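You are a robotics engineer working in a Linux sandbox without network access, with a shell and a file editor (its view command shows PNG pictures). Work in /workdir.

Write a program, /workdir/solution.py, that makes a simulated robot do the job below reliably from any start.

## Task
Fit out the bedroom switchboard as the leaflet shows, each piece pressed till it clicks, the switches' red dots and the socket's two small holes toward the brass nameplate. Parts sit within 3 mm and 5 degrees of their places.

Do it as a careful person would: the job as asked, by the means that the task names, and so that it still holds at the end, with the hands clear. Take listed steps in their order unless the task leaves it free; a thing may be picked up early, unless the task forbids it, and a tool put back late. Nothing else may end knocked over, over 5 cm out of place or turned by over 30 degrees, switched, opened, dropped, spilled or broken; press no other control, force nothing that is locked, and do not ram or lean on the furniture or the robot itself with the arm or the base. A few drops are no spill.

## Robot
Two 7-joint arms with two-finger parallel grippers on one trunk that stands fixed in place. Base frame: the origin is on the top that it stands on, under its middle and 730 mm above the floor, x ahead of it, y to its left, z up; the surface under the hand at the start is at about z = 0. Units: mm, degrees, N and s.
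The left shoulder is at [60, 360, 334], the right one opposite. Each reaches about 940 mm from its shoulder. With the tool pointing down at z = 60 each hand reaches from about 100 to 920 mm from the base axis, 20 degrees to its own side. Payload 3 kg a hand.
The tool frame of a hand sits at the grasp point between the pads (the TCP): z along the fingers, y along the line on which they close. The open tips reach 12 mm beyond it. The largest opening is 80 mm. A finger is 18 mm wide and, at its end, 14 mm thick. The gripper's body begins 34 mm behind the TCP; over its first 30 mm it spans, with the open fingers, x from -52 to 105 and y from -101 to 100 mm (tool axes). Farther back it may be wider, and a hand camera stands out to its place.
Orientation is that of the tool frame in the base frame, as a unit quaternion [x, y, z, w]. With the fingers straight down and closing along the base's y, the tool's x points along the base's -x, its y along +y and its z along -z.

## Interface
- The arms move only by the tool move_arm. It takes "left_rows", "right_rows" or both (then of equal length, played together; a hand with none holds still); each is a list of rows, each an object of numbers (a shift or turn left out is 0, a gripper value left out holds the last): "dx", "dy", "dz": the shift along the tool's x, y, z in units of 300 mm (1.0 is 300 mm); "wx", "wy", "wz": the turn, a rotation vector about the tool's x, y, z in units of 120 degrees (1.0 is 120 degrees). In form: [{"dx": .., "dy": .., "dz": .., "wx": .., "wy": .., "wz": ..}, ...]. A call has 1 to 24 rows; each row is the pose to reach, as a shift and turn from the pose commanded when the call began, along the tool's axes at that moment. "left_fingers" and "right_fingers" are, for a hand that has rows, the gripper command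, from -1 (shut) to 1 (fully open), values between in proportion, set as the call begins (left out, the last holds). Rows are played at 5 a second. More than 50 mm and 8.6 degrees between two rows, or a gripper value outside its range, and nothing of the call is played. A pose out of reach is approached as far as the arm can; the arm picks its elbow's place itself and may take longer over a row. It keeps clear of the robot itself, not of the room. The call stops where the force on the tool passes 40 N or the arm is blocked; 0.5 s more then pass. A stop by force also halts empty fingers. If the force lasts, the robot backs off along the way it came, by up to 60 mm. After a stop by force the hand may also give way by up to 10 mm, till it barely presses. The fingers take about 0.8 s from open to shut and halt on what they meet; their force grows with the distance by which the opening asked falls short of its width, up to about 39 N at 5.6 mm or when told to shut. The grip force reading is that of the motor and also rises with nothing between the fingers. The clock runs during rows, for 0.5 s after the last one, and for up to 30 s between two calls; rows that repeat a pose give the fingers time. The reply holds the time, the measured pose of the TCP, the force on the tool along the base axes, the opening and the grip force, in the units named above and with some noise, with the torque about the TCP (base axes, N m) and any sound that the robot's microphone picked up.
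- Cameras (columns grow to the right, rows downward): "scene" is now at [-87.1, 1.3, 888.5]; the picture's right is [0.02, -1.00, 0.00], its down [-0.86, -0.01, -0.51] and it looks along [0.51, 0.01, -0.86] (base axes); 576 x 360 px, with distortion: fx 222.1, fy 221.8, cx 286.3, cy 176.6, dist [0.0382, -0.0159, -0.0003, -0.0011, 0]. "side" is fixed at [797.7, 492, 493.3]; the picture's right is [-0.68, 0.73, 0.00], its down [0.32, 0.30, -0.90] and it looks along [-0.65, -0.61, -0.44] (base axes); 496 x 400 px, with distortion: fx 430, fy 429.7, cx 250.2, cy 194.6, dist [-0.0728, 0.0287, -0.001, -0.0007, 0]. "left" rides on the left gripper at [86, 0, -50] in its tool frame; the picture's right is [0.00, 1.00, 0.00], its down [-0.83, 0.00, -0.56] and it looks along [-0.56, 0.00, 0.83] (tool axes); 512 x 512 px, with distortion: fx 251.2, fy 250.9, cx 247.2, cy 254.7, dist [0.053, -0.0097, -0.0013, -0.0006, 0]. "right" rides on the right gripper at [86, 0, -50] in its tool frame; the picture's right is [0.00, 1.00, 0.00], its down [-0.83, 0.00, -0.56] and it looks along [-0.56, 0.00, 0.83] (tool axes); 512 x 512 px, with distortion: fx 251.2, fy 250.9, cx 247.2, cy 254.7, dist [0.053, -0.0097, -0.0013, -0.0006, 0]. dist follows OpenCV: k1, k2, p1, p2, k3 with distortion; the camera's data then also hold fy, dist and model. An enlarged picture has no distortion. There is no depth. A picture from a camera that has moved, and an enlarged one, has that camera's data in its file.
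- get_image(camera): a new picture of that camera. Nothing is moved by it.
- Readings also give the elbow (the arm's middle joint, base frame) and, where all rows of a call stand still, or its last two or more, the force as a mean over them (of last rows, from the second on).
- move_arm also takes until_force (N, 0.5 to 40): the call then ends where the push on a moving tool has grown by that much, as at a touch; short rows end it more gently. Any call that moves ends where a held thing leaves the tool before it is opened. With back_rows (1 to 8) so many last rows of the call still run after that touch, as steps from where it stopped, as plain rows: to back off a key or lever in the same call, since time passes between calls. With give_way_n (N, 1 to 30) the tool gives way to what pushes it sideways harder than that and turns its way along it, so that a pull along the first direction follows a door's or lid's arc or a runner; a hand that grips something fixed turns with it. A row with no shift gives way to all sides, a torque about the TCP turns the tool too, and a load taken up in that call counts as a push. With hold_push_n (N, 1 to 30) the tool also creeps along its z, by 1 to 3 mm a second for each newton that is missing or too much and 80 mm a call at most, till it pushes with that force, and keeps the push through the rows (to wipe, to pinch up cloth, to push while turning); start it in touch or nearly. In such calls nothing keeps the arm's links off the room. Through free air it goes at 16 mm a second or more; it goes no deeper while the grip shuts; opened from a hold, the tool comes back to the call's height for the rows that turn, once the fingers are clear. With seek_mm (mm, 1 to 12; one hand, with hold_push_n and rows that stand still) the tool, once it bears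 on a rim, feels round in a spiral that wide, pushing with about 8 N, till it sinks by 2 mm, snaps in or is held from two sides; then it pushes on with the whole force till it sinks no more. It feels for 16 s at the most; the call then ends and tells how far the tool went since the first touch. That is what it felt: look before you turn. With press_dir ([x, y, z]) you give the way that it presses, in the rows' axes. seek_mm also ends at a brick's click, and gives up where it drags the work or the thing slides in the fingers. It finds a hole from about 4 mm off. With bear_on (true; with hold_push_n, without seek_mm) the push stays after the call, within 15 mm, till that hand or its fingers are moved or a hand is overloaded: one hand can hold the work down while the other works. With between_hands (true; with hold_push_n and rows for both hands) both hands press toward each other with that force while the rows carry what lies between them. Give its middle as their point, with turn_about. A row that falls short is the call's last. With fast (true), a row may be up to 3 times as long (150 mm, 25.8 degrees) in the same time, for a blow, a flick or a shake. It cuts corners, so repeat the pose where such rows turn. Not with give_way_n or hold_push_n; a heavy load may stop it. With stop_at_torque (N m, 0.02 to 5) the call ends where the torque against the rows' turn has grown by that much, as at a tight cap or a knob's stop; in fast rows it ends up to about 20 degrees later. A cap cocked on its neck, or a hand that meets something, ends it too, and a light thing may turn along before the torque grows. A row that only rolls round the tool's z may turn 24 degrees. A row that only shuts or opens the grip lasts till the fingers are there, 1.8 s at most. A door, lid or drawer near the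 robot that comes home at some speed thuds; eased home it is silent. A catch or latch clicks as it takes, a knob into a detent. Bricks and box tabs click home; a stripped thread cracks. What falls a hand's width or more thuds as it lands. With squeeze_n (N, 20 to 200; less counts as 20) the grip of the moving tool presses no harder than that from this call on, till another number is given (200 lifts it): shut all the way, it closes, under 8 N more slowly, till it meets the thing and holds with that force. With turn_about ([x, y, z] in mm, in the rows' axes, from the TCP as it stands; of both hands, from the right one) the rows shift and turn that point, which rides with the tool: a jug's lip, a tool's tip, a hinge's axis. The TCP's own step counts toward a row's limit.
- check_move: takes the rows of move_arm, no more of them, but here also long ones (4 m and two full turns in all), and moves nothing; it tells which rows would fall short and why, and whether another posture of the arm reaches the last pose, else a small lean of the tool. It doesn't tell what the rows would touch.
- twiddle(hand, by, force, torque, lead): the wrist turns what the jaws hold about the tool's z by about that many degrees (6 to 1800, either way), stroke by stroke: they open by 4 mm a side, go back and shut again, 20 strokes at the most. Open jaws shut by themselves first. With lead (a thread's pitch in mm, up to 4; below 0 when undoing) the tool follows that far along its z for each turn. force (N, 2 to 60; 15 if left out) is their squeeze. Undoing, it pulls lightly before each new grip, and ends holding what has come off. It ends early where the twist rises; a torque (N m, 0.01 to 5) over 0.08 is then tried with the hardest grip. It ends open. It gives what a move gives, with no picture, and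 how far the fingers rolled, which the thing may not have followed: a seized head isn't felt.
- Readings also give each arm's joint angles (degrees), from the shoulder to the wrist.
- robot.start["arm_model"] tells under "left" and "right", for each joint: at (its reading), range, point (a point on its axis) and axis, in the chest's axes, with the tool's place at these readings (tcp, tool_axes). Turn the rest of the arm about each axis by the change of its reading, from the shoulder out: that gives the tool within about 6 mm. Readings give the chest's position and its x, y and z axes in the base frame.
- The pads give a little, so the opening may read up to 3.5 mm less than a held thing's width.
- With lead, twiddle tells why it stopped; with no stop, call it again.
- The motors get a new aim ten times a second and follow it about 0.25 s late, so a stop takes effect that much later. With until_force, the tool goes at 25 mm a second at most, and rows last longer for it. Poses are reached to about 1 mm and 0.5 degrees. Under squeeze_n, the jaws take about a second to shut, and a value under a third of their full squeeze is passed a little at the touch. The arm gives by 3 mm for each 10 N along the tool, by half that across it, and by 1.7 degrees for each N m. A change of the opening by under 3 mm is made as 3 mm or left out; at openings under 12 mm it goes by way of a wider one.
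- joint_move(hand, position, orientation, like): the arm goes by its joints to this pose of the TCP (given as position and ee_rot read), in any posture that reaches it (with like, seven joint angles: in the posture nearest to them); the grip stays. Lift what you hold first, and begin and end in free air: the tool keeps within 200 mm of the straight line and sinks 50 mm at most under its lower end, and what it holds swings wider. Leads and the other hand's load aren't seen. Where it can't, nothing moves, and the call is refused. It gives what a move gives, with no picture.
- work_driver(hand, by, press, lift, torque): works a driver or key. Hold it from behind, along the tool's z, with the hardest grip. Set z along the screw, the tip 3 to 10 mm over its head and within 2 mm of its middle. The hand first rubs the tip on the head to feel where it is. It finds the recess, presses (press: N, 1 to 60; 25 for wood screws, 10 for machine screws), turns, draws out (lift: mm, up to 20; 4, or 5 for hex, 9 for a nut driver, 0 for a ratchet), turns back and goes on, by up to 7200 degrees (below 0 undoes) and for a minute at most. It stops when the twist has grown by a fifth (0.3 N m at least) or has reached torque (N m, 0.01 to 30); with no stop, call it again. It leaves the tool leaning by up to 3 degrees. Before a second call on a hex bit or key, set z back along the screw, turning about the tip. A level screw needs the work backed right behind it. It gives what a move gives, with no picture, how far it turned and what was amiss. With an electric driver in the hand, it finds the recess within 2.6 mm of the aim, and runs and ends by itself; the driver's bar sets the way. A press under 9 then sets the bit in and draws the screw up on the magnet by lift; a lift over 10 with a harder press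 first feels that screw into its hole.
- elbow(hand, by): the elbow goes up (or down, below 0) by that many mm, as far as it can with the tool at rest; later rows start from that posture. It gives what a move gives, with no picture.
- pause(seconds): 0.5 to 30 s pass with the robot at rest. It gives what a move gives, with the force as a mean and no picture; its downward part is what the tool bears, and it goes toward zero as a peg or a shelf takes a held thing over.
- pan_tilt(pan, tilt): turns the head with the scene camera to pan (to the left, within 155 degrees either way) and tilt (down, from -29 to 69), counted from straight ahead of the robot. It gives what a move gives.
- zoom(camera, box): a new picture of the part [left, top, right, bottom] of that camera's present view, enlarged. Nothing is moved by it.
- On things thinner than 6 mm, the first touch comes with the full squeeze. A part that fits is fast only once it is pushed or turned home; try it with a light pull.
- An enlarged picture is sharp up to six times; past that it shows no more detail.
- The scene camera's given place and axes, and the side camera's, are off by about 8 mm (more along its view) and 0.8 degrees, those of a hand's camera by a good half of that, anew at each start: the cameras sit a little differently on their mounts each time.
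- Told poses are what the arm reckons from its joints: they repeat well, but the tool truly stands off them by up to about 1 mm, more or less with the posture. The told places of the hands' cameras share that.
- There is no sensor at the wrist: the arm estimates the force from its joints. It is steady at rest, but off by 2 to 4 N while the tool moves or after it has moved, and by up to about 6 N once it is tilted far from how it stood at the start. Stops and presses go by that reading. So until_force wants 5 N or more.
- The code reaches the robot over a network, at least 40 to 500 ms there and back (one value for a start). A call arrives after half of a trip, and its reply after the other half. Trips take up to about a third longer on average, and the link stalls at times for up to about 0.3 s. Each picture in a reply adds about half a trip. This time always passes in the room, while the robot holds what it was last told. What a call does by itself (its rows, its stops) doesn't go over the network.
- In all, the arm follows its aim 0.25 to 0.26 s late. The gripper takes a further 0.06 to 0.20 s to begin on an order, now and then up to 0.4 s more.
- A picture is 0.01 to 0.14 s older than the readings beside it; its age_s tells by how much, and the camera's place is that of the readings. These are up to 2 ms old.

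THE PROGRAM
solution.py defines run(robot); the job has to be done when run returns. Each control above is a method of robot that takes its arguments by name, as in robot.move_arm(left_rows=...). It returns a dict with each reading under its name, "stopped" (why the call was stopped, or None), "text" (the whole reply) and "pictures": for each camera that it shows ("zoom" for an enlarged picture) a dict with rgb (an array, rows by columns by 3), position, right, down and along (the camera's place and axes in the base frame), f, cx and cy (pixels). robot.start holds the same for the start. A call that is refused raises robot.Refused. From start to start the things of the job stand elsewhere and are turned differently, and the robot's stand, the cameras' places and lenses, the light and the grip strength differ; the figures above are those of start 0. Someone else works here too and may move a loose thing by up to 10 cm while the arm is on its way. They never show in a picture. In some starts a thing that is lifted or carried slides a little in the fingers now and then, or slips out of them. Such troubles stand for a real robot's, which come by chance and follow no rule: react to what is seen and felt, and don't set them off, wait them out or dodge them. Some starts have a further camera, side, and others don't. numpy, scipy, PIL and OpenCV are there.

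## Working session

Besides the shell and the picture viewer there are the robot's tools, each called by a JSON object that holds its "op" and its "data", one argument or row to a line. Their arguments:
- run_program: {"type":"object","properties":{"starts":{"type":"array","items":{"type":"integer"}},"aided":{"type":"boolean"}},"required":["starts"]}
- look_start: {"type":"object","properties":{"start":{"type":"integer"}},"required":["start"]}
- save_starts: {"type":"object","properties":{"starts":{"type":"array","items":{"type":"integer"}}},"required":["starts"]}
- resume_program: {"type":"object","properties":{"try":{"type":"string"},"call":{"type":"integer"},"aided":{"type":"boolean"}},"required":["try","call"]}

Start 0 reads:
time: 0.0
left_position: [536.4, 87.7, 351.6]
left_ee_rot: [0.0, 1.0, 0.0, 0.0]
left_contact_force: [0.0, 0.0, 0.0]
left_moment: [0.0, 0.0, 0.0]
left_width: 79.9
left_finger_force: 0.0
left_joint angles: [22.3, -0.6, 7.4, 116.4, 0.1, 64.3, 29.7]
left_elbow: [128.0, 319.9, 650.8]
right_position: [466.9, -281.3, 296.6]
right_ee_rot: [-0.001, 1.0, 0.0, -0.002]
right_contact_force: [0.0, 0.0, 0.0]
right_moment: [0.0, 0.0, 0.0]
right_width: 79.9
right_finger_force: 0.1
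right_joint angles: [5.1, -20.7, 5.7, 145.9, 2.4, 54.9, 9.0]
right_elbow: [24.9, -355.0, 659.1]
chest position: [-0.0, -0.1, 334.0]
chest axes: [[1.0, -0.0002, 0.0], [0.0002, 1.0, 0.0], [0.0, 0.0, 1.0]]
head pan, tilt: [1.0, 59.2]
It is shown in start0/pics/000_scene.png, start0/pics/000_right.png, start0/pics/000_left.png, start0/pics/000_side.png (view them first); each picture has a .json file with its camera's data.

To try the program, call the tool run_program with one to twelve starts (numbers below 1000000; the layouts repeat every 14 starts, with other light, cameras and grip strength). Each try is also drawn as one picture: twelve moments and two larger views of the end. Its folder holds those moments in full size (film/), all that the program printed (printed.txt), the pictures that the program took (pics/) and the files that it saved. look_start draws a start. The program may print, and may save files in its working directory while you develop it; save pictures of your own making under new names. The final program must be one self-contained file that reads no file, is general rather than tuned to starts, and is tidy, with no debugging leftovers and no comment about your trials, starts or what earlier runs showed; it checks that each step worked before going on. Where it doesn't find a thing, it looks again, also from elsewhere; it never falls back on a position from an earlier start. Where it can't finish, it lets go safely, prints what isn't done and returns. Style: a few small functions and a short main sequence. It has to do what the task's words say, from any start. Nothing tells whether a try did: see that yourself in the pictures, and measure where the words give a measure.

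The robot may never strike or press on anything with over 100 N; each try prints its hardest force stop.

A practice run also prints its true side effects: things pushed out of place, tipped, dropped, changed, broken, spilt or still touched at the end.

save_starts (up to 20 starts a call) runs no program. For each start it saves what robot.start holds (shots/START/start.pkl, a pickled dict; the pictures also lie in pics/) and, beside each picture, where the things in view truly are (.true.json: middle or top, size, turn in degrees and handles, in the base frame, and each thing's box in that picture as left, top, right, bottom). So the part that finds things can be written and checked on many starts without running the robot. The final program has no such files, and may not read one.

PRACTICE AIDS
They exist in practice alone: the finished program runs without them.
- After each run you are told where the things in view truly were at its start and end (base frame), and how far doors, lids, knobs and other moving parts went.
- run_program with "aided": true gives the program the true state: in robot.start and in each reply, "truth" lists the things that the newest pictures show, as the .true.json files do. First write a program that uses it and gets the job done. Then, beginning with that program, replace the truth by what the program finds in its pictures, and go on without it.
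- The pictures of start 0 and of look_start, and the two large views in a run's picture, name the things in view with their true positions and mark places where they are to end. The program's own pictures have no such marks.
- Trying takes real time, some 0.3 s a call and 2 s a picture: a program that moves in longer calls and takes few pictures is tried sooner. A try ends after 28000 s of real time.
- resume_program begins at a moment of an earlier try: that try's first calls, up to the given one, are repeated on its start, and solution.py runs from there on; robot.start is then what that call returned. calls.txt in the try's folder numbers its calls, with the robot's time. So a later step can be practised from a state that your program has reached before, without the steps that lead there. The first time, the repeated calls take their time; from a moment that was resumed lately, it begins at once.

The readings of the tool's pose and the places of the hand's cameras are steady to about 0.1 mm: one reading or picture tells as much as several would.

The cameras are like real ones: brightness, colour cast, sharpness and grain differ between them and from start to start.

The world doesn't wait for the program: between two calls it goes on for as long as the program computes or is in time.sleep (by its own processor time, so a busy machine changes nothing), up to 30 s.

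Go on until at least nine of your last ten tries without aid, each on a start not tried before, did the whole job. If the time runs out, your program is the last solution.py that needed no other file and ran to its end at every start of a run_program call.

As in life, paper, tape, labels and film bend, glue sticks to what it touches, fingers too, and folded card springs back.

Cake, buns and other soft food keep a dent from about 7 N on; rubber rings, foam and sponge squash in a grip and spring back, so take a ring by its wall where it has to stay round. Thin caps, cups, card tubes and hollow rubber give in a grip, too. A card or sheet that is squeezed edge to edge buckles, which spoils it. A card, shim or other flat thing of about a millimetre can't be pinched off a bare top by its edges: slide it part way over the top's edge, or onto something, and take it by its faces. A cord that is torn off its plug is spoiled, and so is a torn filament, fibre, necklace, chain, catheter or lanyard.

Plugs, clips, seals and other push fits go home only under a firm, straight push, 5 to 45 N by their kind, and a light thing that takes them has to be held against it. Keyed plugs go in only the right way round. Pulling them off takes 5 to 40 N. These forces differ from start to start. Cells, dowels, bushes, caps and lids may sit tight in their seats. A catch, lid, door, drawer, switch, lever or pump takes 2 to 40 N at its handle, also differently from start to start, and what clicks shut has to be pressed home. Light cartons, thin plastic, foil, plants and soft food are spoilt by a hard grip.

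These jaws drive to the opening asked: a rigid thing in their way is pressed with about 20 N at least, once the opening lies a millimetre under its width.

```bash
cd /workdir; ls -laR . | head -50; cat start0/pics/*.json; nproc; python3 -c "import cv2, scipy, numpy; print(cv2.__version__, scipy.__version__, numpy.__version__)"
```

```text
.:
total 16
drwxr-xr-x  4 agent agent 4096 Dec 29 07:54 .
drwxr-xr-x 22 root  root  4096 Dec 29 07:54 ..
drwxr-xr-x  2 agent agent 4096 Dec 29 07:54 pics
drwxr-xr-x  3 agent agent 4096 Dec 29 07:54 start0

./pics:
total 8
drwxr-xr-x 2 agent agent 4096 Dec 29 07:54 .
drwxr-xr-x 4 agent agent 4096 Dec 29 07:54 ..

./start0:
total 12
drwxr-xr-x 3 agent agent 4096 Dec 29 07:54 .
drwxr-xr-x 4 agent agent 4096 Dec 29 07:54 ..
drwxr-xr-x 2 agent agent 4096 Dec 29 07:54 pics

./start0/pics:
total 1320
drwxr-xr-x 2 agent agent   4096 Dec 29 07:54 .
drwxr-xr-x 3 agent agent   4096 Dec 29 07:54 ..
-rw-r--r-- 1 agent agent    270 Jan  1  1970 000_left.json
-rw-r--r-- 1 agent agent 358478 Jan  1  1970 000_left.png
-rw-r--r-- 1 agent agent    271 Jan  1  1970 000_right.json
-rw-r--r-- 1 agent agent 357993 Jan  1  1970 000_right.png
-rw-r--r-- 1 agent agent    271 Jan  1  1970 000_scene.json
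-rw-r--r-- 1 agent agent 287810 Jan  1  1970 000_scene.png
-rw-r--r-- 1 agent agent    273 Jan  1  1970 000_side.json
-rw-r--r-- 1 agent agent 312525 Jan  1  1970 000_side.png
{"position": [450.7, 88.0, 402.5], "right": [-0.0006, 1.0, 0.0007], "down": [0.8279, 0.0001, 0.5608], "along": [0.5608, 0.0008, -0.8279], "f": 251.2, "cx": 247.2, "cy": 254.7, "fy": 250.9, "dist": [0.053, -0.0097, -0.0013, -0.0006, 0], "model": "radial", "age_s": 0.095}{"position": [381.6, -281.8, 347.5], "right": [-0.0016, 1.0, 0.0001], "down": [0.8294, 0.0013, 0.5587], "along": [0.5587, 0.001, -0.8294], "f": 251.2, "cx": 247.2, "cy": 254.7, "fy": 250.9, "dist": [0.053, -0.0097, -0.0013, -0.0006, 0], "model": "radial", "age_s": 0.087}{"position": [-87.1, 1.3, 888.5], "right": [0.017, -0.9999, 0.0], "down": [-0.8589, -0.0146, -0.5119], "along": [0.5118, 0.0087, -0.859], "f": 222.1, "cx": 286.3, "cy": 176.6, "fy": 221.8, "dist": [0.0382, -0.0159, -0.0003, -0.0011, 0], "model": "radial", "age_s": 0.085}{"position": [797.7, 492.0, 493.3], "right": [-0.6828, 0.7306, 0.0], "down": [0.3241, 0.3029, -0.8962], "along": [-0.6548, -0.612, -0.4436], "f": 430.0, "cx": 250.2, "cy": 194.6, "fy": 429.7, "dist": [-0.0728, 0.0287, -0.001, -0.0007, 0], "model": "radial", "age_s": 0.078}2
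4.12.0 1.16.1 2.3.5
```

View /workdir/start0/pics/000_scene.png

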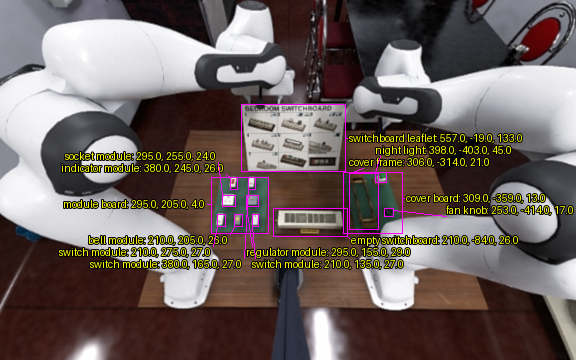

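View /workdir/start0/pics/000_right.png

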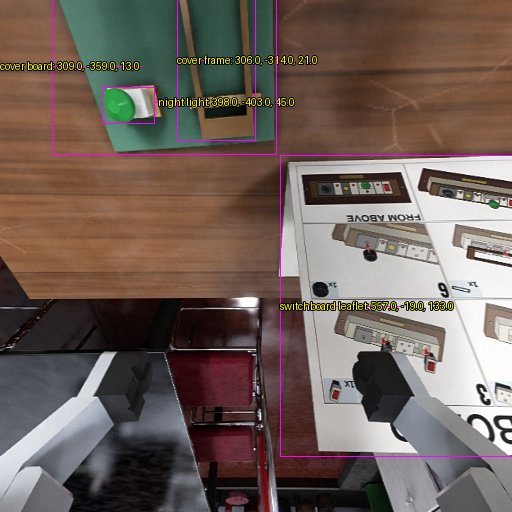

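View /workdir/start0/pics/000_left.png

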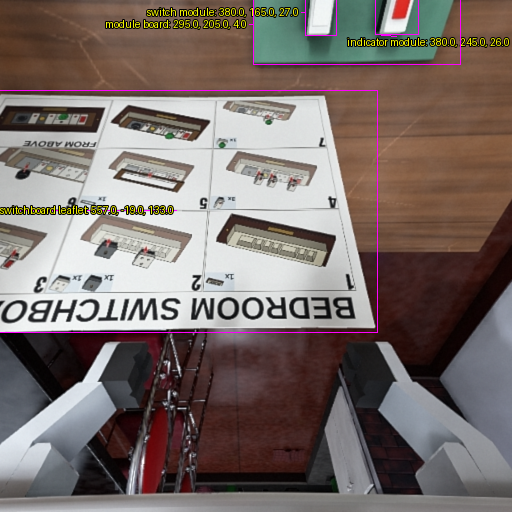

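View /workdir/start0/pics/000_side.png

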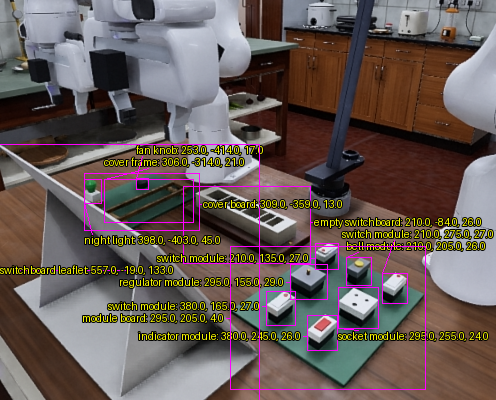

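{"op": "save_starts", "data": {
  "starts": [0,1,2,3,4,5,6,7,8,9,10,11,12,13]
}}

```text
shots/0: start.pkl, pics/000_scene.true.json, pics/000_right.true.json, pics/000_left.true.json, pics/000_side.true.json
shots/1: start.pkl, pics/000_scene.true.json, pics/000_right.true.json, pics/000_left.true.json, pics/000_side.true.json
shots/2: start.pkl, pics/000_scene.true.json, pics/000_right.true.json, pics/000_left.true.json, pics/000_side.true.json
shots/3: start.pkl, pics/000_scene.true.json, pics/000_right.true.json, pics/000_left.true.json, pics/000_side.true.json
shots/4: start.pkl, pics/000_scene.true.json, pics/000_right.true.json, pics/000_left.true.json, pics/000_side.true.json
shots/5: start.pkl, pics/000_scene.true.json, pics/000_right.true.json, pics/000_left.true.json, pics/000_side.true.json
shots/6: start.pkl, pics/000_scene.true.json, pics/000_right.true.json, pics/000_left.true.json, pics/000_side.true.json
shots/7: start.pkl, pics/000_scene.true.json, pics/000_right.true.json, pics/000_left.true.json, pics/000_side.true.json
shots/8: start.pkl, pics/000_scene.true.json, pics/000_right.true.json, pics/000_left.true.json, pics/000_side.true.json
shots/9: start.pkl, pics/000_scene.true.json, pics/000_right.true.json, pics/000_left.true.json, pics/000_side.true.json
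shots/10: start.pkl, pics/000_scene.true.json, pics/000_right.true.json, pics/000_left.true.json, pics/000_side.true.json
shots/11: start.pkl, pics/000_scene.true.json, pics/000_right.true.json, pics/000_left.true.json, pics/000_side.true.json
shots/12: start.pkl, pics/000_scene.true.json, pics/000_right.true.json, pics/000_left.true.json, pics/000_side.true.json
shots/13: start.pkl, pics/000_scene.true.json, pics/000_right.true.json, pics/000_left.true.json, pics/000_side.true.json
```

```bash
cd /workdir; ls -R shots/0; cat shots/0/pics/000_scene.true.json; echo; python3 -c "
import pickle
d=pickle.load(open('shots/0/start.pkl','rb'))
for k,v in d.items():
    if k=='pictures':
        for c,p in v.items(): print(c,{a:(b.shape if a=='rgb' else b) for a,b in p.items()})
    else: print(k,':',v)
"
```

```text
shots/0:
pics
start.pkl

shots/0/pics:
000_left.json
000_left.png
000_left.true.json
000_right.json
000_right.png
000_right.true.json
000_scene.json
000_scene.png
000_scene.true.json
000_side.json
000_side.png
000_side.true.json
{"time_s": 0.0, "things": [{"name": "empty switchboard", "centre": [210.0, -84.0, 26.0], "size": [290.0, 110.0, 52.0], "yaw": -91.0, "tilt": 0, "foot_top_z": [0.0, 52.0], "box": [273, 208, 347, 236]}, {"name": "indicator module", "centre": [380.0, 245.0, 26.0], "size": [22.0, 45.0, 35.0], "yaw": -90.0, "tilt": 0, "foot_top_z": [8.0, 43.0], "box": [230, 177, 237, 189]}, {"name": "bell module", "centre": [210.0, 205.0, 26.0], "size": [22.0, 45.0, 36.0], "yaw": -90.0, "tilt": 0, "foot_top_z": [8.0, 44.0], "box": [234, 214, 242, 226]}, {"name": "socket module", "centre": [295.0, 255.0, 24.0], "size": [45.0, 45.0, 32.0], "yaw": -90.0, "tilt": 0, "foot_top_z": [8.0, 40.0], "box": [222, 195, 235, 206]}, {"name": "regulator module", "centre": [295.0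, 155.0, 29.0], "size": [45.0, 45.0, 42.0], "yaw": -90.0, "tilt": 0, "foot_top_z": [8.0, 50.0], "box": [246, 195, 258, 206]}, {"name": "switch module", "centre": [210.0, 275.0, 27.0], "size": [22.0, 45.0, 37.0], "yaw": -90.0, "tilt": 0, "foot_top_z": [8.0, 45.0], "box": [217, 214, 225, 226]}, {"name": "switch module", "centre": [210.0, 135.0, 27.0], "size": [22.0, 45.0, 37.0], "yaw": 90.0, "tilt": 0, "foot_top_z": [8.0, 45.0], "box": [252, 214, 258, 226]}, {"name": "switch module", "centre": [380.0, 165.0, 27.0], "size": [22.0, 45.0, 37.0], "yaw": -90.0, "tilt": 0, "foot_top_z": [8.0, 45.0], "box": [248, 177, 255, 189]}, {"name": "cover frame", "centre": [306.0, -314.0, 21.0], "size": [250.0, 60.0, 9.0], "yaw": 4.0, "tilt": 0, "foot_top_z": [16.0, 25.0], "box": [349, 173, 378, 229]}, {"name": "fan knob", "centre": [253.0, -414.0, 17.0], "size": [31.0, 31.0, 17.0], "yaw": -86.0, "tilt": 0, "foot_top_z": [8.0, 25.0], "box": [384, 208, 393, 216]}, {"name": "night light", "centre": [398.0, -403.0, 45.0], "size": [36.0, 27.0, 67.0], "yaw": -86.0, "tilt": 0, "foot_top_z": [11.0, 78.0], "box": [375, 172, 386, 182]}, {"name": "switchboard leaflet", "centre": [557.0, -19.0, 133.0], "size": [420.0, 193.0, 265.0], "yaw": -89.0, "tilt": 0, "foot_top_z": [0.0, 265.0], "box": [241, 104, 345, 171]}, {"name": "cover board", "centre": [309.0, -359.0, 13.0], "size": [200.0, 270.0, 26.0], "yaw": -86.0, "tilt": 0, "foot_top_z": [0.0, 26.0], "box": [343, 172, 402, 233]}, {"name": "module board", "centre": [295.0, 205.0, 4.0], "size": [220.0, 260.0, 8.0], "yaw": -90.0, "tilt": 0, "foot_top_z": [0.0, 8.0], "box": [211, 177, 268, 233]}]}
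stopped : None
text : time: 0.0
left_position: [536.4, 87.7, 351.6]
left_ee_rot: [0.0, 1.0, 0.0, 0.0]
left_contact_force: [0.0, 0.0, 0.0]
left_moment: [0.0, 0.0, 0.0]
left_width: 79.9
left_finger_force: 0.0
left_joint angles: [22.3, -0.6, 7.4, 116.4, 0.1, 64.3, 29.7]
left_elbow: [128.0, 319.9, 650.8]
right_position: [466.9, -281.3, 296.6]
right_ee_rot: [-0.001, 1.0, 0.0, -0.002]
right_contact_force: [0.0, 0.0, 0.0]
right_moment: [0.0, 0.0, 0.0]
right_width: 79.9
right_finger_force: 0.1
right_joint angles: [5.1, -20.7, 5.7, 145.9, 2.4, 54.9, 9.0]
right_elbow: [24.9, -355.0, 659.1]
chest position: [-0.0, -0.1, 334.0]
chest axes: [[1.0, -0.0002, 0.0], [0.0002, 1.0, 0.0], [0.0, 0.0, 1.0]]
head pan, tilt: [1.0, 59.2]
time : 0.0
left_position : [536.4, 87.7, 351.6]
left_ee_rot : [0.0, 1.0, 0.0, 0.0]
left_contact_force : [0.0, 0.0, 0.0]
left_moment : [0.0, 0.0, 0.0]
left_width : 79.9
left_finger_force : 0.0
left_joint angles : [22.3, -0.6, 7.4, 116.4, 0.1, 64.3, 29.7]
left_elbow : [128.0, 319.9, 650.8]
right_position : [466.9, -281.3, 296.6]
right_ee_rot : [-0.001, 1.0, 0.0, -0.002]
right_contact_force : [0.0, 0.0, 0.0]
right_moment : [0.0, 0.0, 0.0]
right_width : 79.9
right_finger_force : 0.1
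right_joint angles : [5.1, -20.7, 5.7, 145.9, 2.4, 54.9, 9.0]
right_elbow : [24.9, -355.0, 659.1]
chest position : [-0.0, -0.1, 334.0]
chest axes : [[1.0, -0.0002, 0.0], [0.0002, 1.0, 0.0], [0.0, 0.0, 1.0]]
head pan, tilt : [1.0, 59.2]
scene {'position': array([-87.1,   1.3, 888.5]), 'right': array([ 0.017 , -0.9999,  0.    ]), 'down': array([-0.8589, -0.0146, -0.5119]), 'along': array([ 0.5118,  0.0087, -0.859 ]), 'f': 222.1, 'cx': 286.3, 'cy': 176.6, 'fy': 221.8, 'dist': array([ 0.0382, -0.0159, -0.0003, -0.0011,  0.    ]), 'model': 'radial', 'age_s': 0.085, 'rgb': (360, 576, 3)}
right {'position': array([ 381.6, -281.8,  347.5]), 'right': array([-1.6e-03,  1.0e+00,  1.0e-04]), 'down': array([0.8294, 0.0013, 0.5587]), 'along': array([ 0.5587,  0.001 , -0.8294]), 'f': 251.2, 'cx': 247.2, 'cy': 254.7, 'fy': 250.9, 'dist': array([ 0.053 , -0.0097, -0.0013, -0.0006,  0.    ]), 'model': 'radial', 'age_s': 0.087, 'rgb': (512, 512, 3)}
left {'position': array([450.7,  88. , 402.5]), 'right': array([-6.e-04,  1.e+00,  7.e-04]), 'down': array([8.279e-01, 1.000e-04, 5.608e-01]), 'along': array([ 5.608e-01,  8.000e-04, -8.279e-01]), 'f': 251.2, 'cx': 247.2, 'cy': 254.7, 'fy': 250.9, 'dist': array([ 0.053 , -0.0097, -0.0013, -0.0006,  0.    ]), 'model': 'radial', 'age_s': 0.095, 'rgb': (512, 512, 3)}
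side {'position': array([797.7, 492. , 493.3]), 'right': array([-0.6828,  0.7306,  0.    ]), 'down': array([ 0.3241,  0.3029, -0.8962]), 'along': array([-0.6548, -0.612 , -0.4436]), 'f': 430.0, 'cx': 250.2, 'cy': 194.6, 'fy': 429.7, 'dist': array([-0.0728,  0.0287, -0.001 , -0.0007,  0.    ]), 'model': 'radial', 'age_s': 0.078, 'rgb': (400, 496, 3)}
arm_model : {'left': {'at': [22.29, -0.64, 7.42, 116.37, 0.11, 64.29, 29.68], 'range': [[-164.0, 164.0], [-99.0, 99.0], [-164.0, 164.0], [6.0, 174.0], [-164.0, 164.0], [-33.0, 179.0], [-209.0, 119.0]], 'point': [[60.0, 360.0, 0.0], [60.0, 360.0, 0.0], [56.7, 361.3, 316.0], [128.4, 320.5, 316.9], [460.0, 131.4, 224.5], [460.0, 131.4, 224.5], [536.4, 87.9, 117.5]], 'axis': [[0.0, 0.0, -1.0], [0.3792, 0.9253, 0.0], [0.0103, -0.0042, -0.9999], [0.4955, 0.8686, 0.0014], [-0.7828, 0.4459, 0.4341], [0.4948, 0.869, -0.0002], [0.0005, 0.0, 1.0]], 'slides': [False, False, False, False, False, False, False], 'tcp': [536.4, 87.9, 17.5], 'tool_axes': [[-1.0, -0.0003, 0.0005], [-0.0003, 1.0, 0.0], [-0.0005, 0.0, -1.0]]}, 'right': {'at': [5.12, -20.66, 5.72, 145.91, 2.45, 54.87, 8.97], 'range': [[-164.0, 164.0], [-99.0, 99.0], [-164.0, 164.0], [6.0, 174.0], [-164.0, 164.0], [-33.0, 179.0], [-209.0, 119.0]], 'point': [[60.0, -360.0, 0.0], [60.0, -360.0, 0.0], [-51.0, -369.9, 295.7], [24.7, -354.9, 324.7], [380.7, -294.7, 169.9], [380.7, -294.7, 169.9], [467.2, -280.9, 62.6]], 'axis': [[0.0, 0.0, 1.0], [-0.0892, 0.996, 0.0], [-0.3514, -0.0315, 0.9357], [-0.1816, 0.9827, -0.0351], [0.8058, 0.1282, -0.5782], [-0.1574, 0.9875, -0.0003], [-0.0033, -0.0008, -1.0]], 'slides': [False, False, False, False, False, False, False], 'tcp': [466.9, -281.0, -37.4], 'tool_axes': [[-1.0, -0.0014, 0.0033], [-0.0014, 1.0, -0.0008], [-0.0033, -0.0008, -1.0]]}}
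```

```bash
cd /workdir; python3 -c "
from PIL import Image
ims=[Image.open(f'shots/{i}/pics/000_scene.png').crop((168,70,408,270)).resize((480,400),Image.LANCZOS) for i in range(14)]
W=Image.new('RGB',(480*4,400*4))
for i,m in enumerate(ims): W.paste(m,(480*(i%4),400*(i//4)))
W.save('pics/all_scene.png')
"
```

```text
(no output)
```

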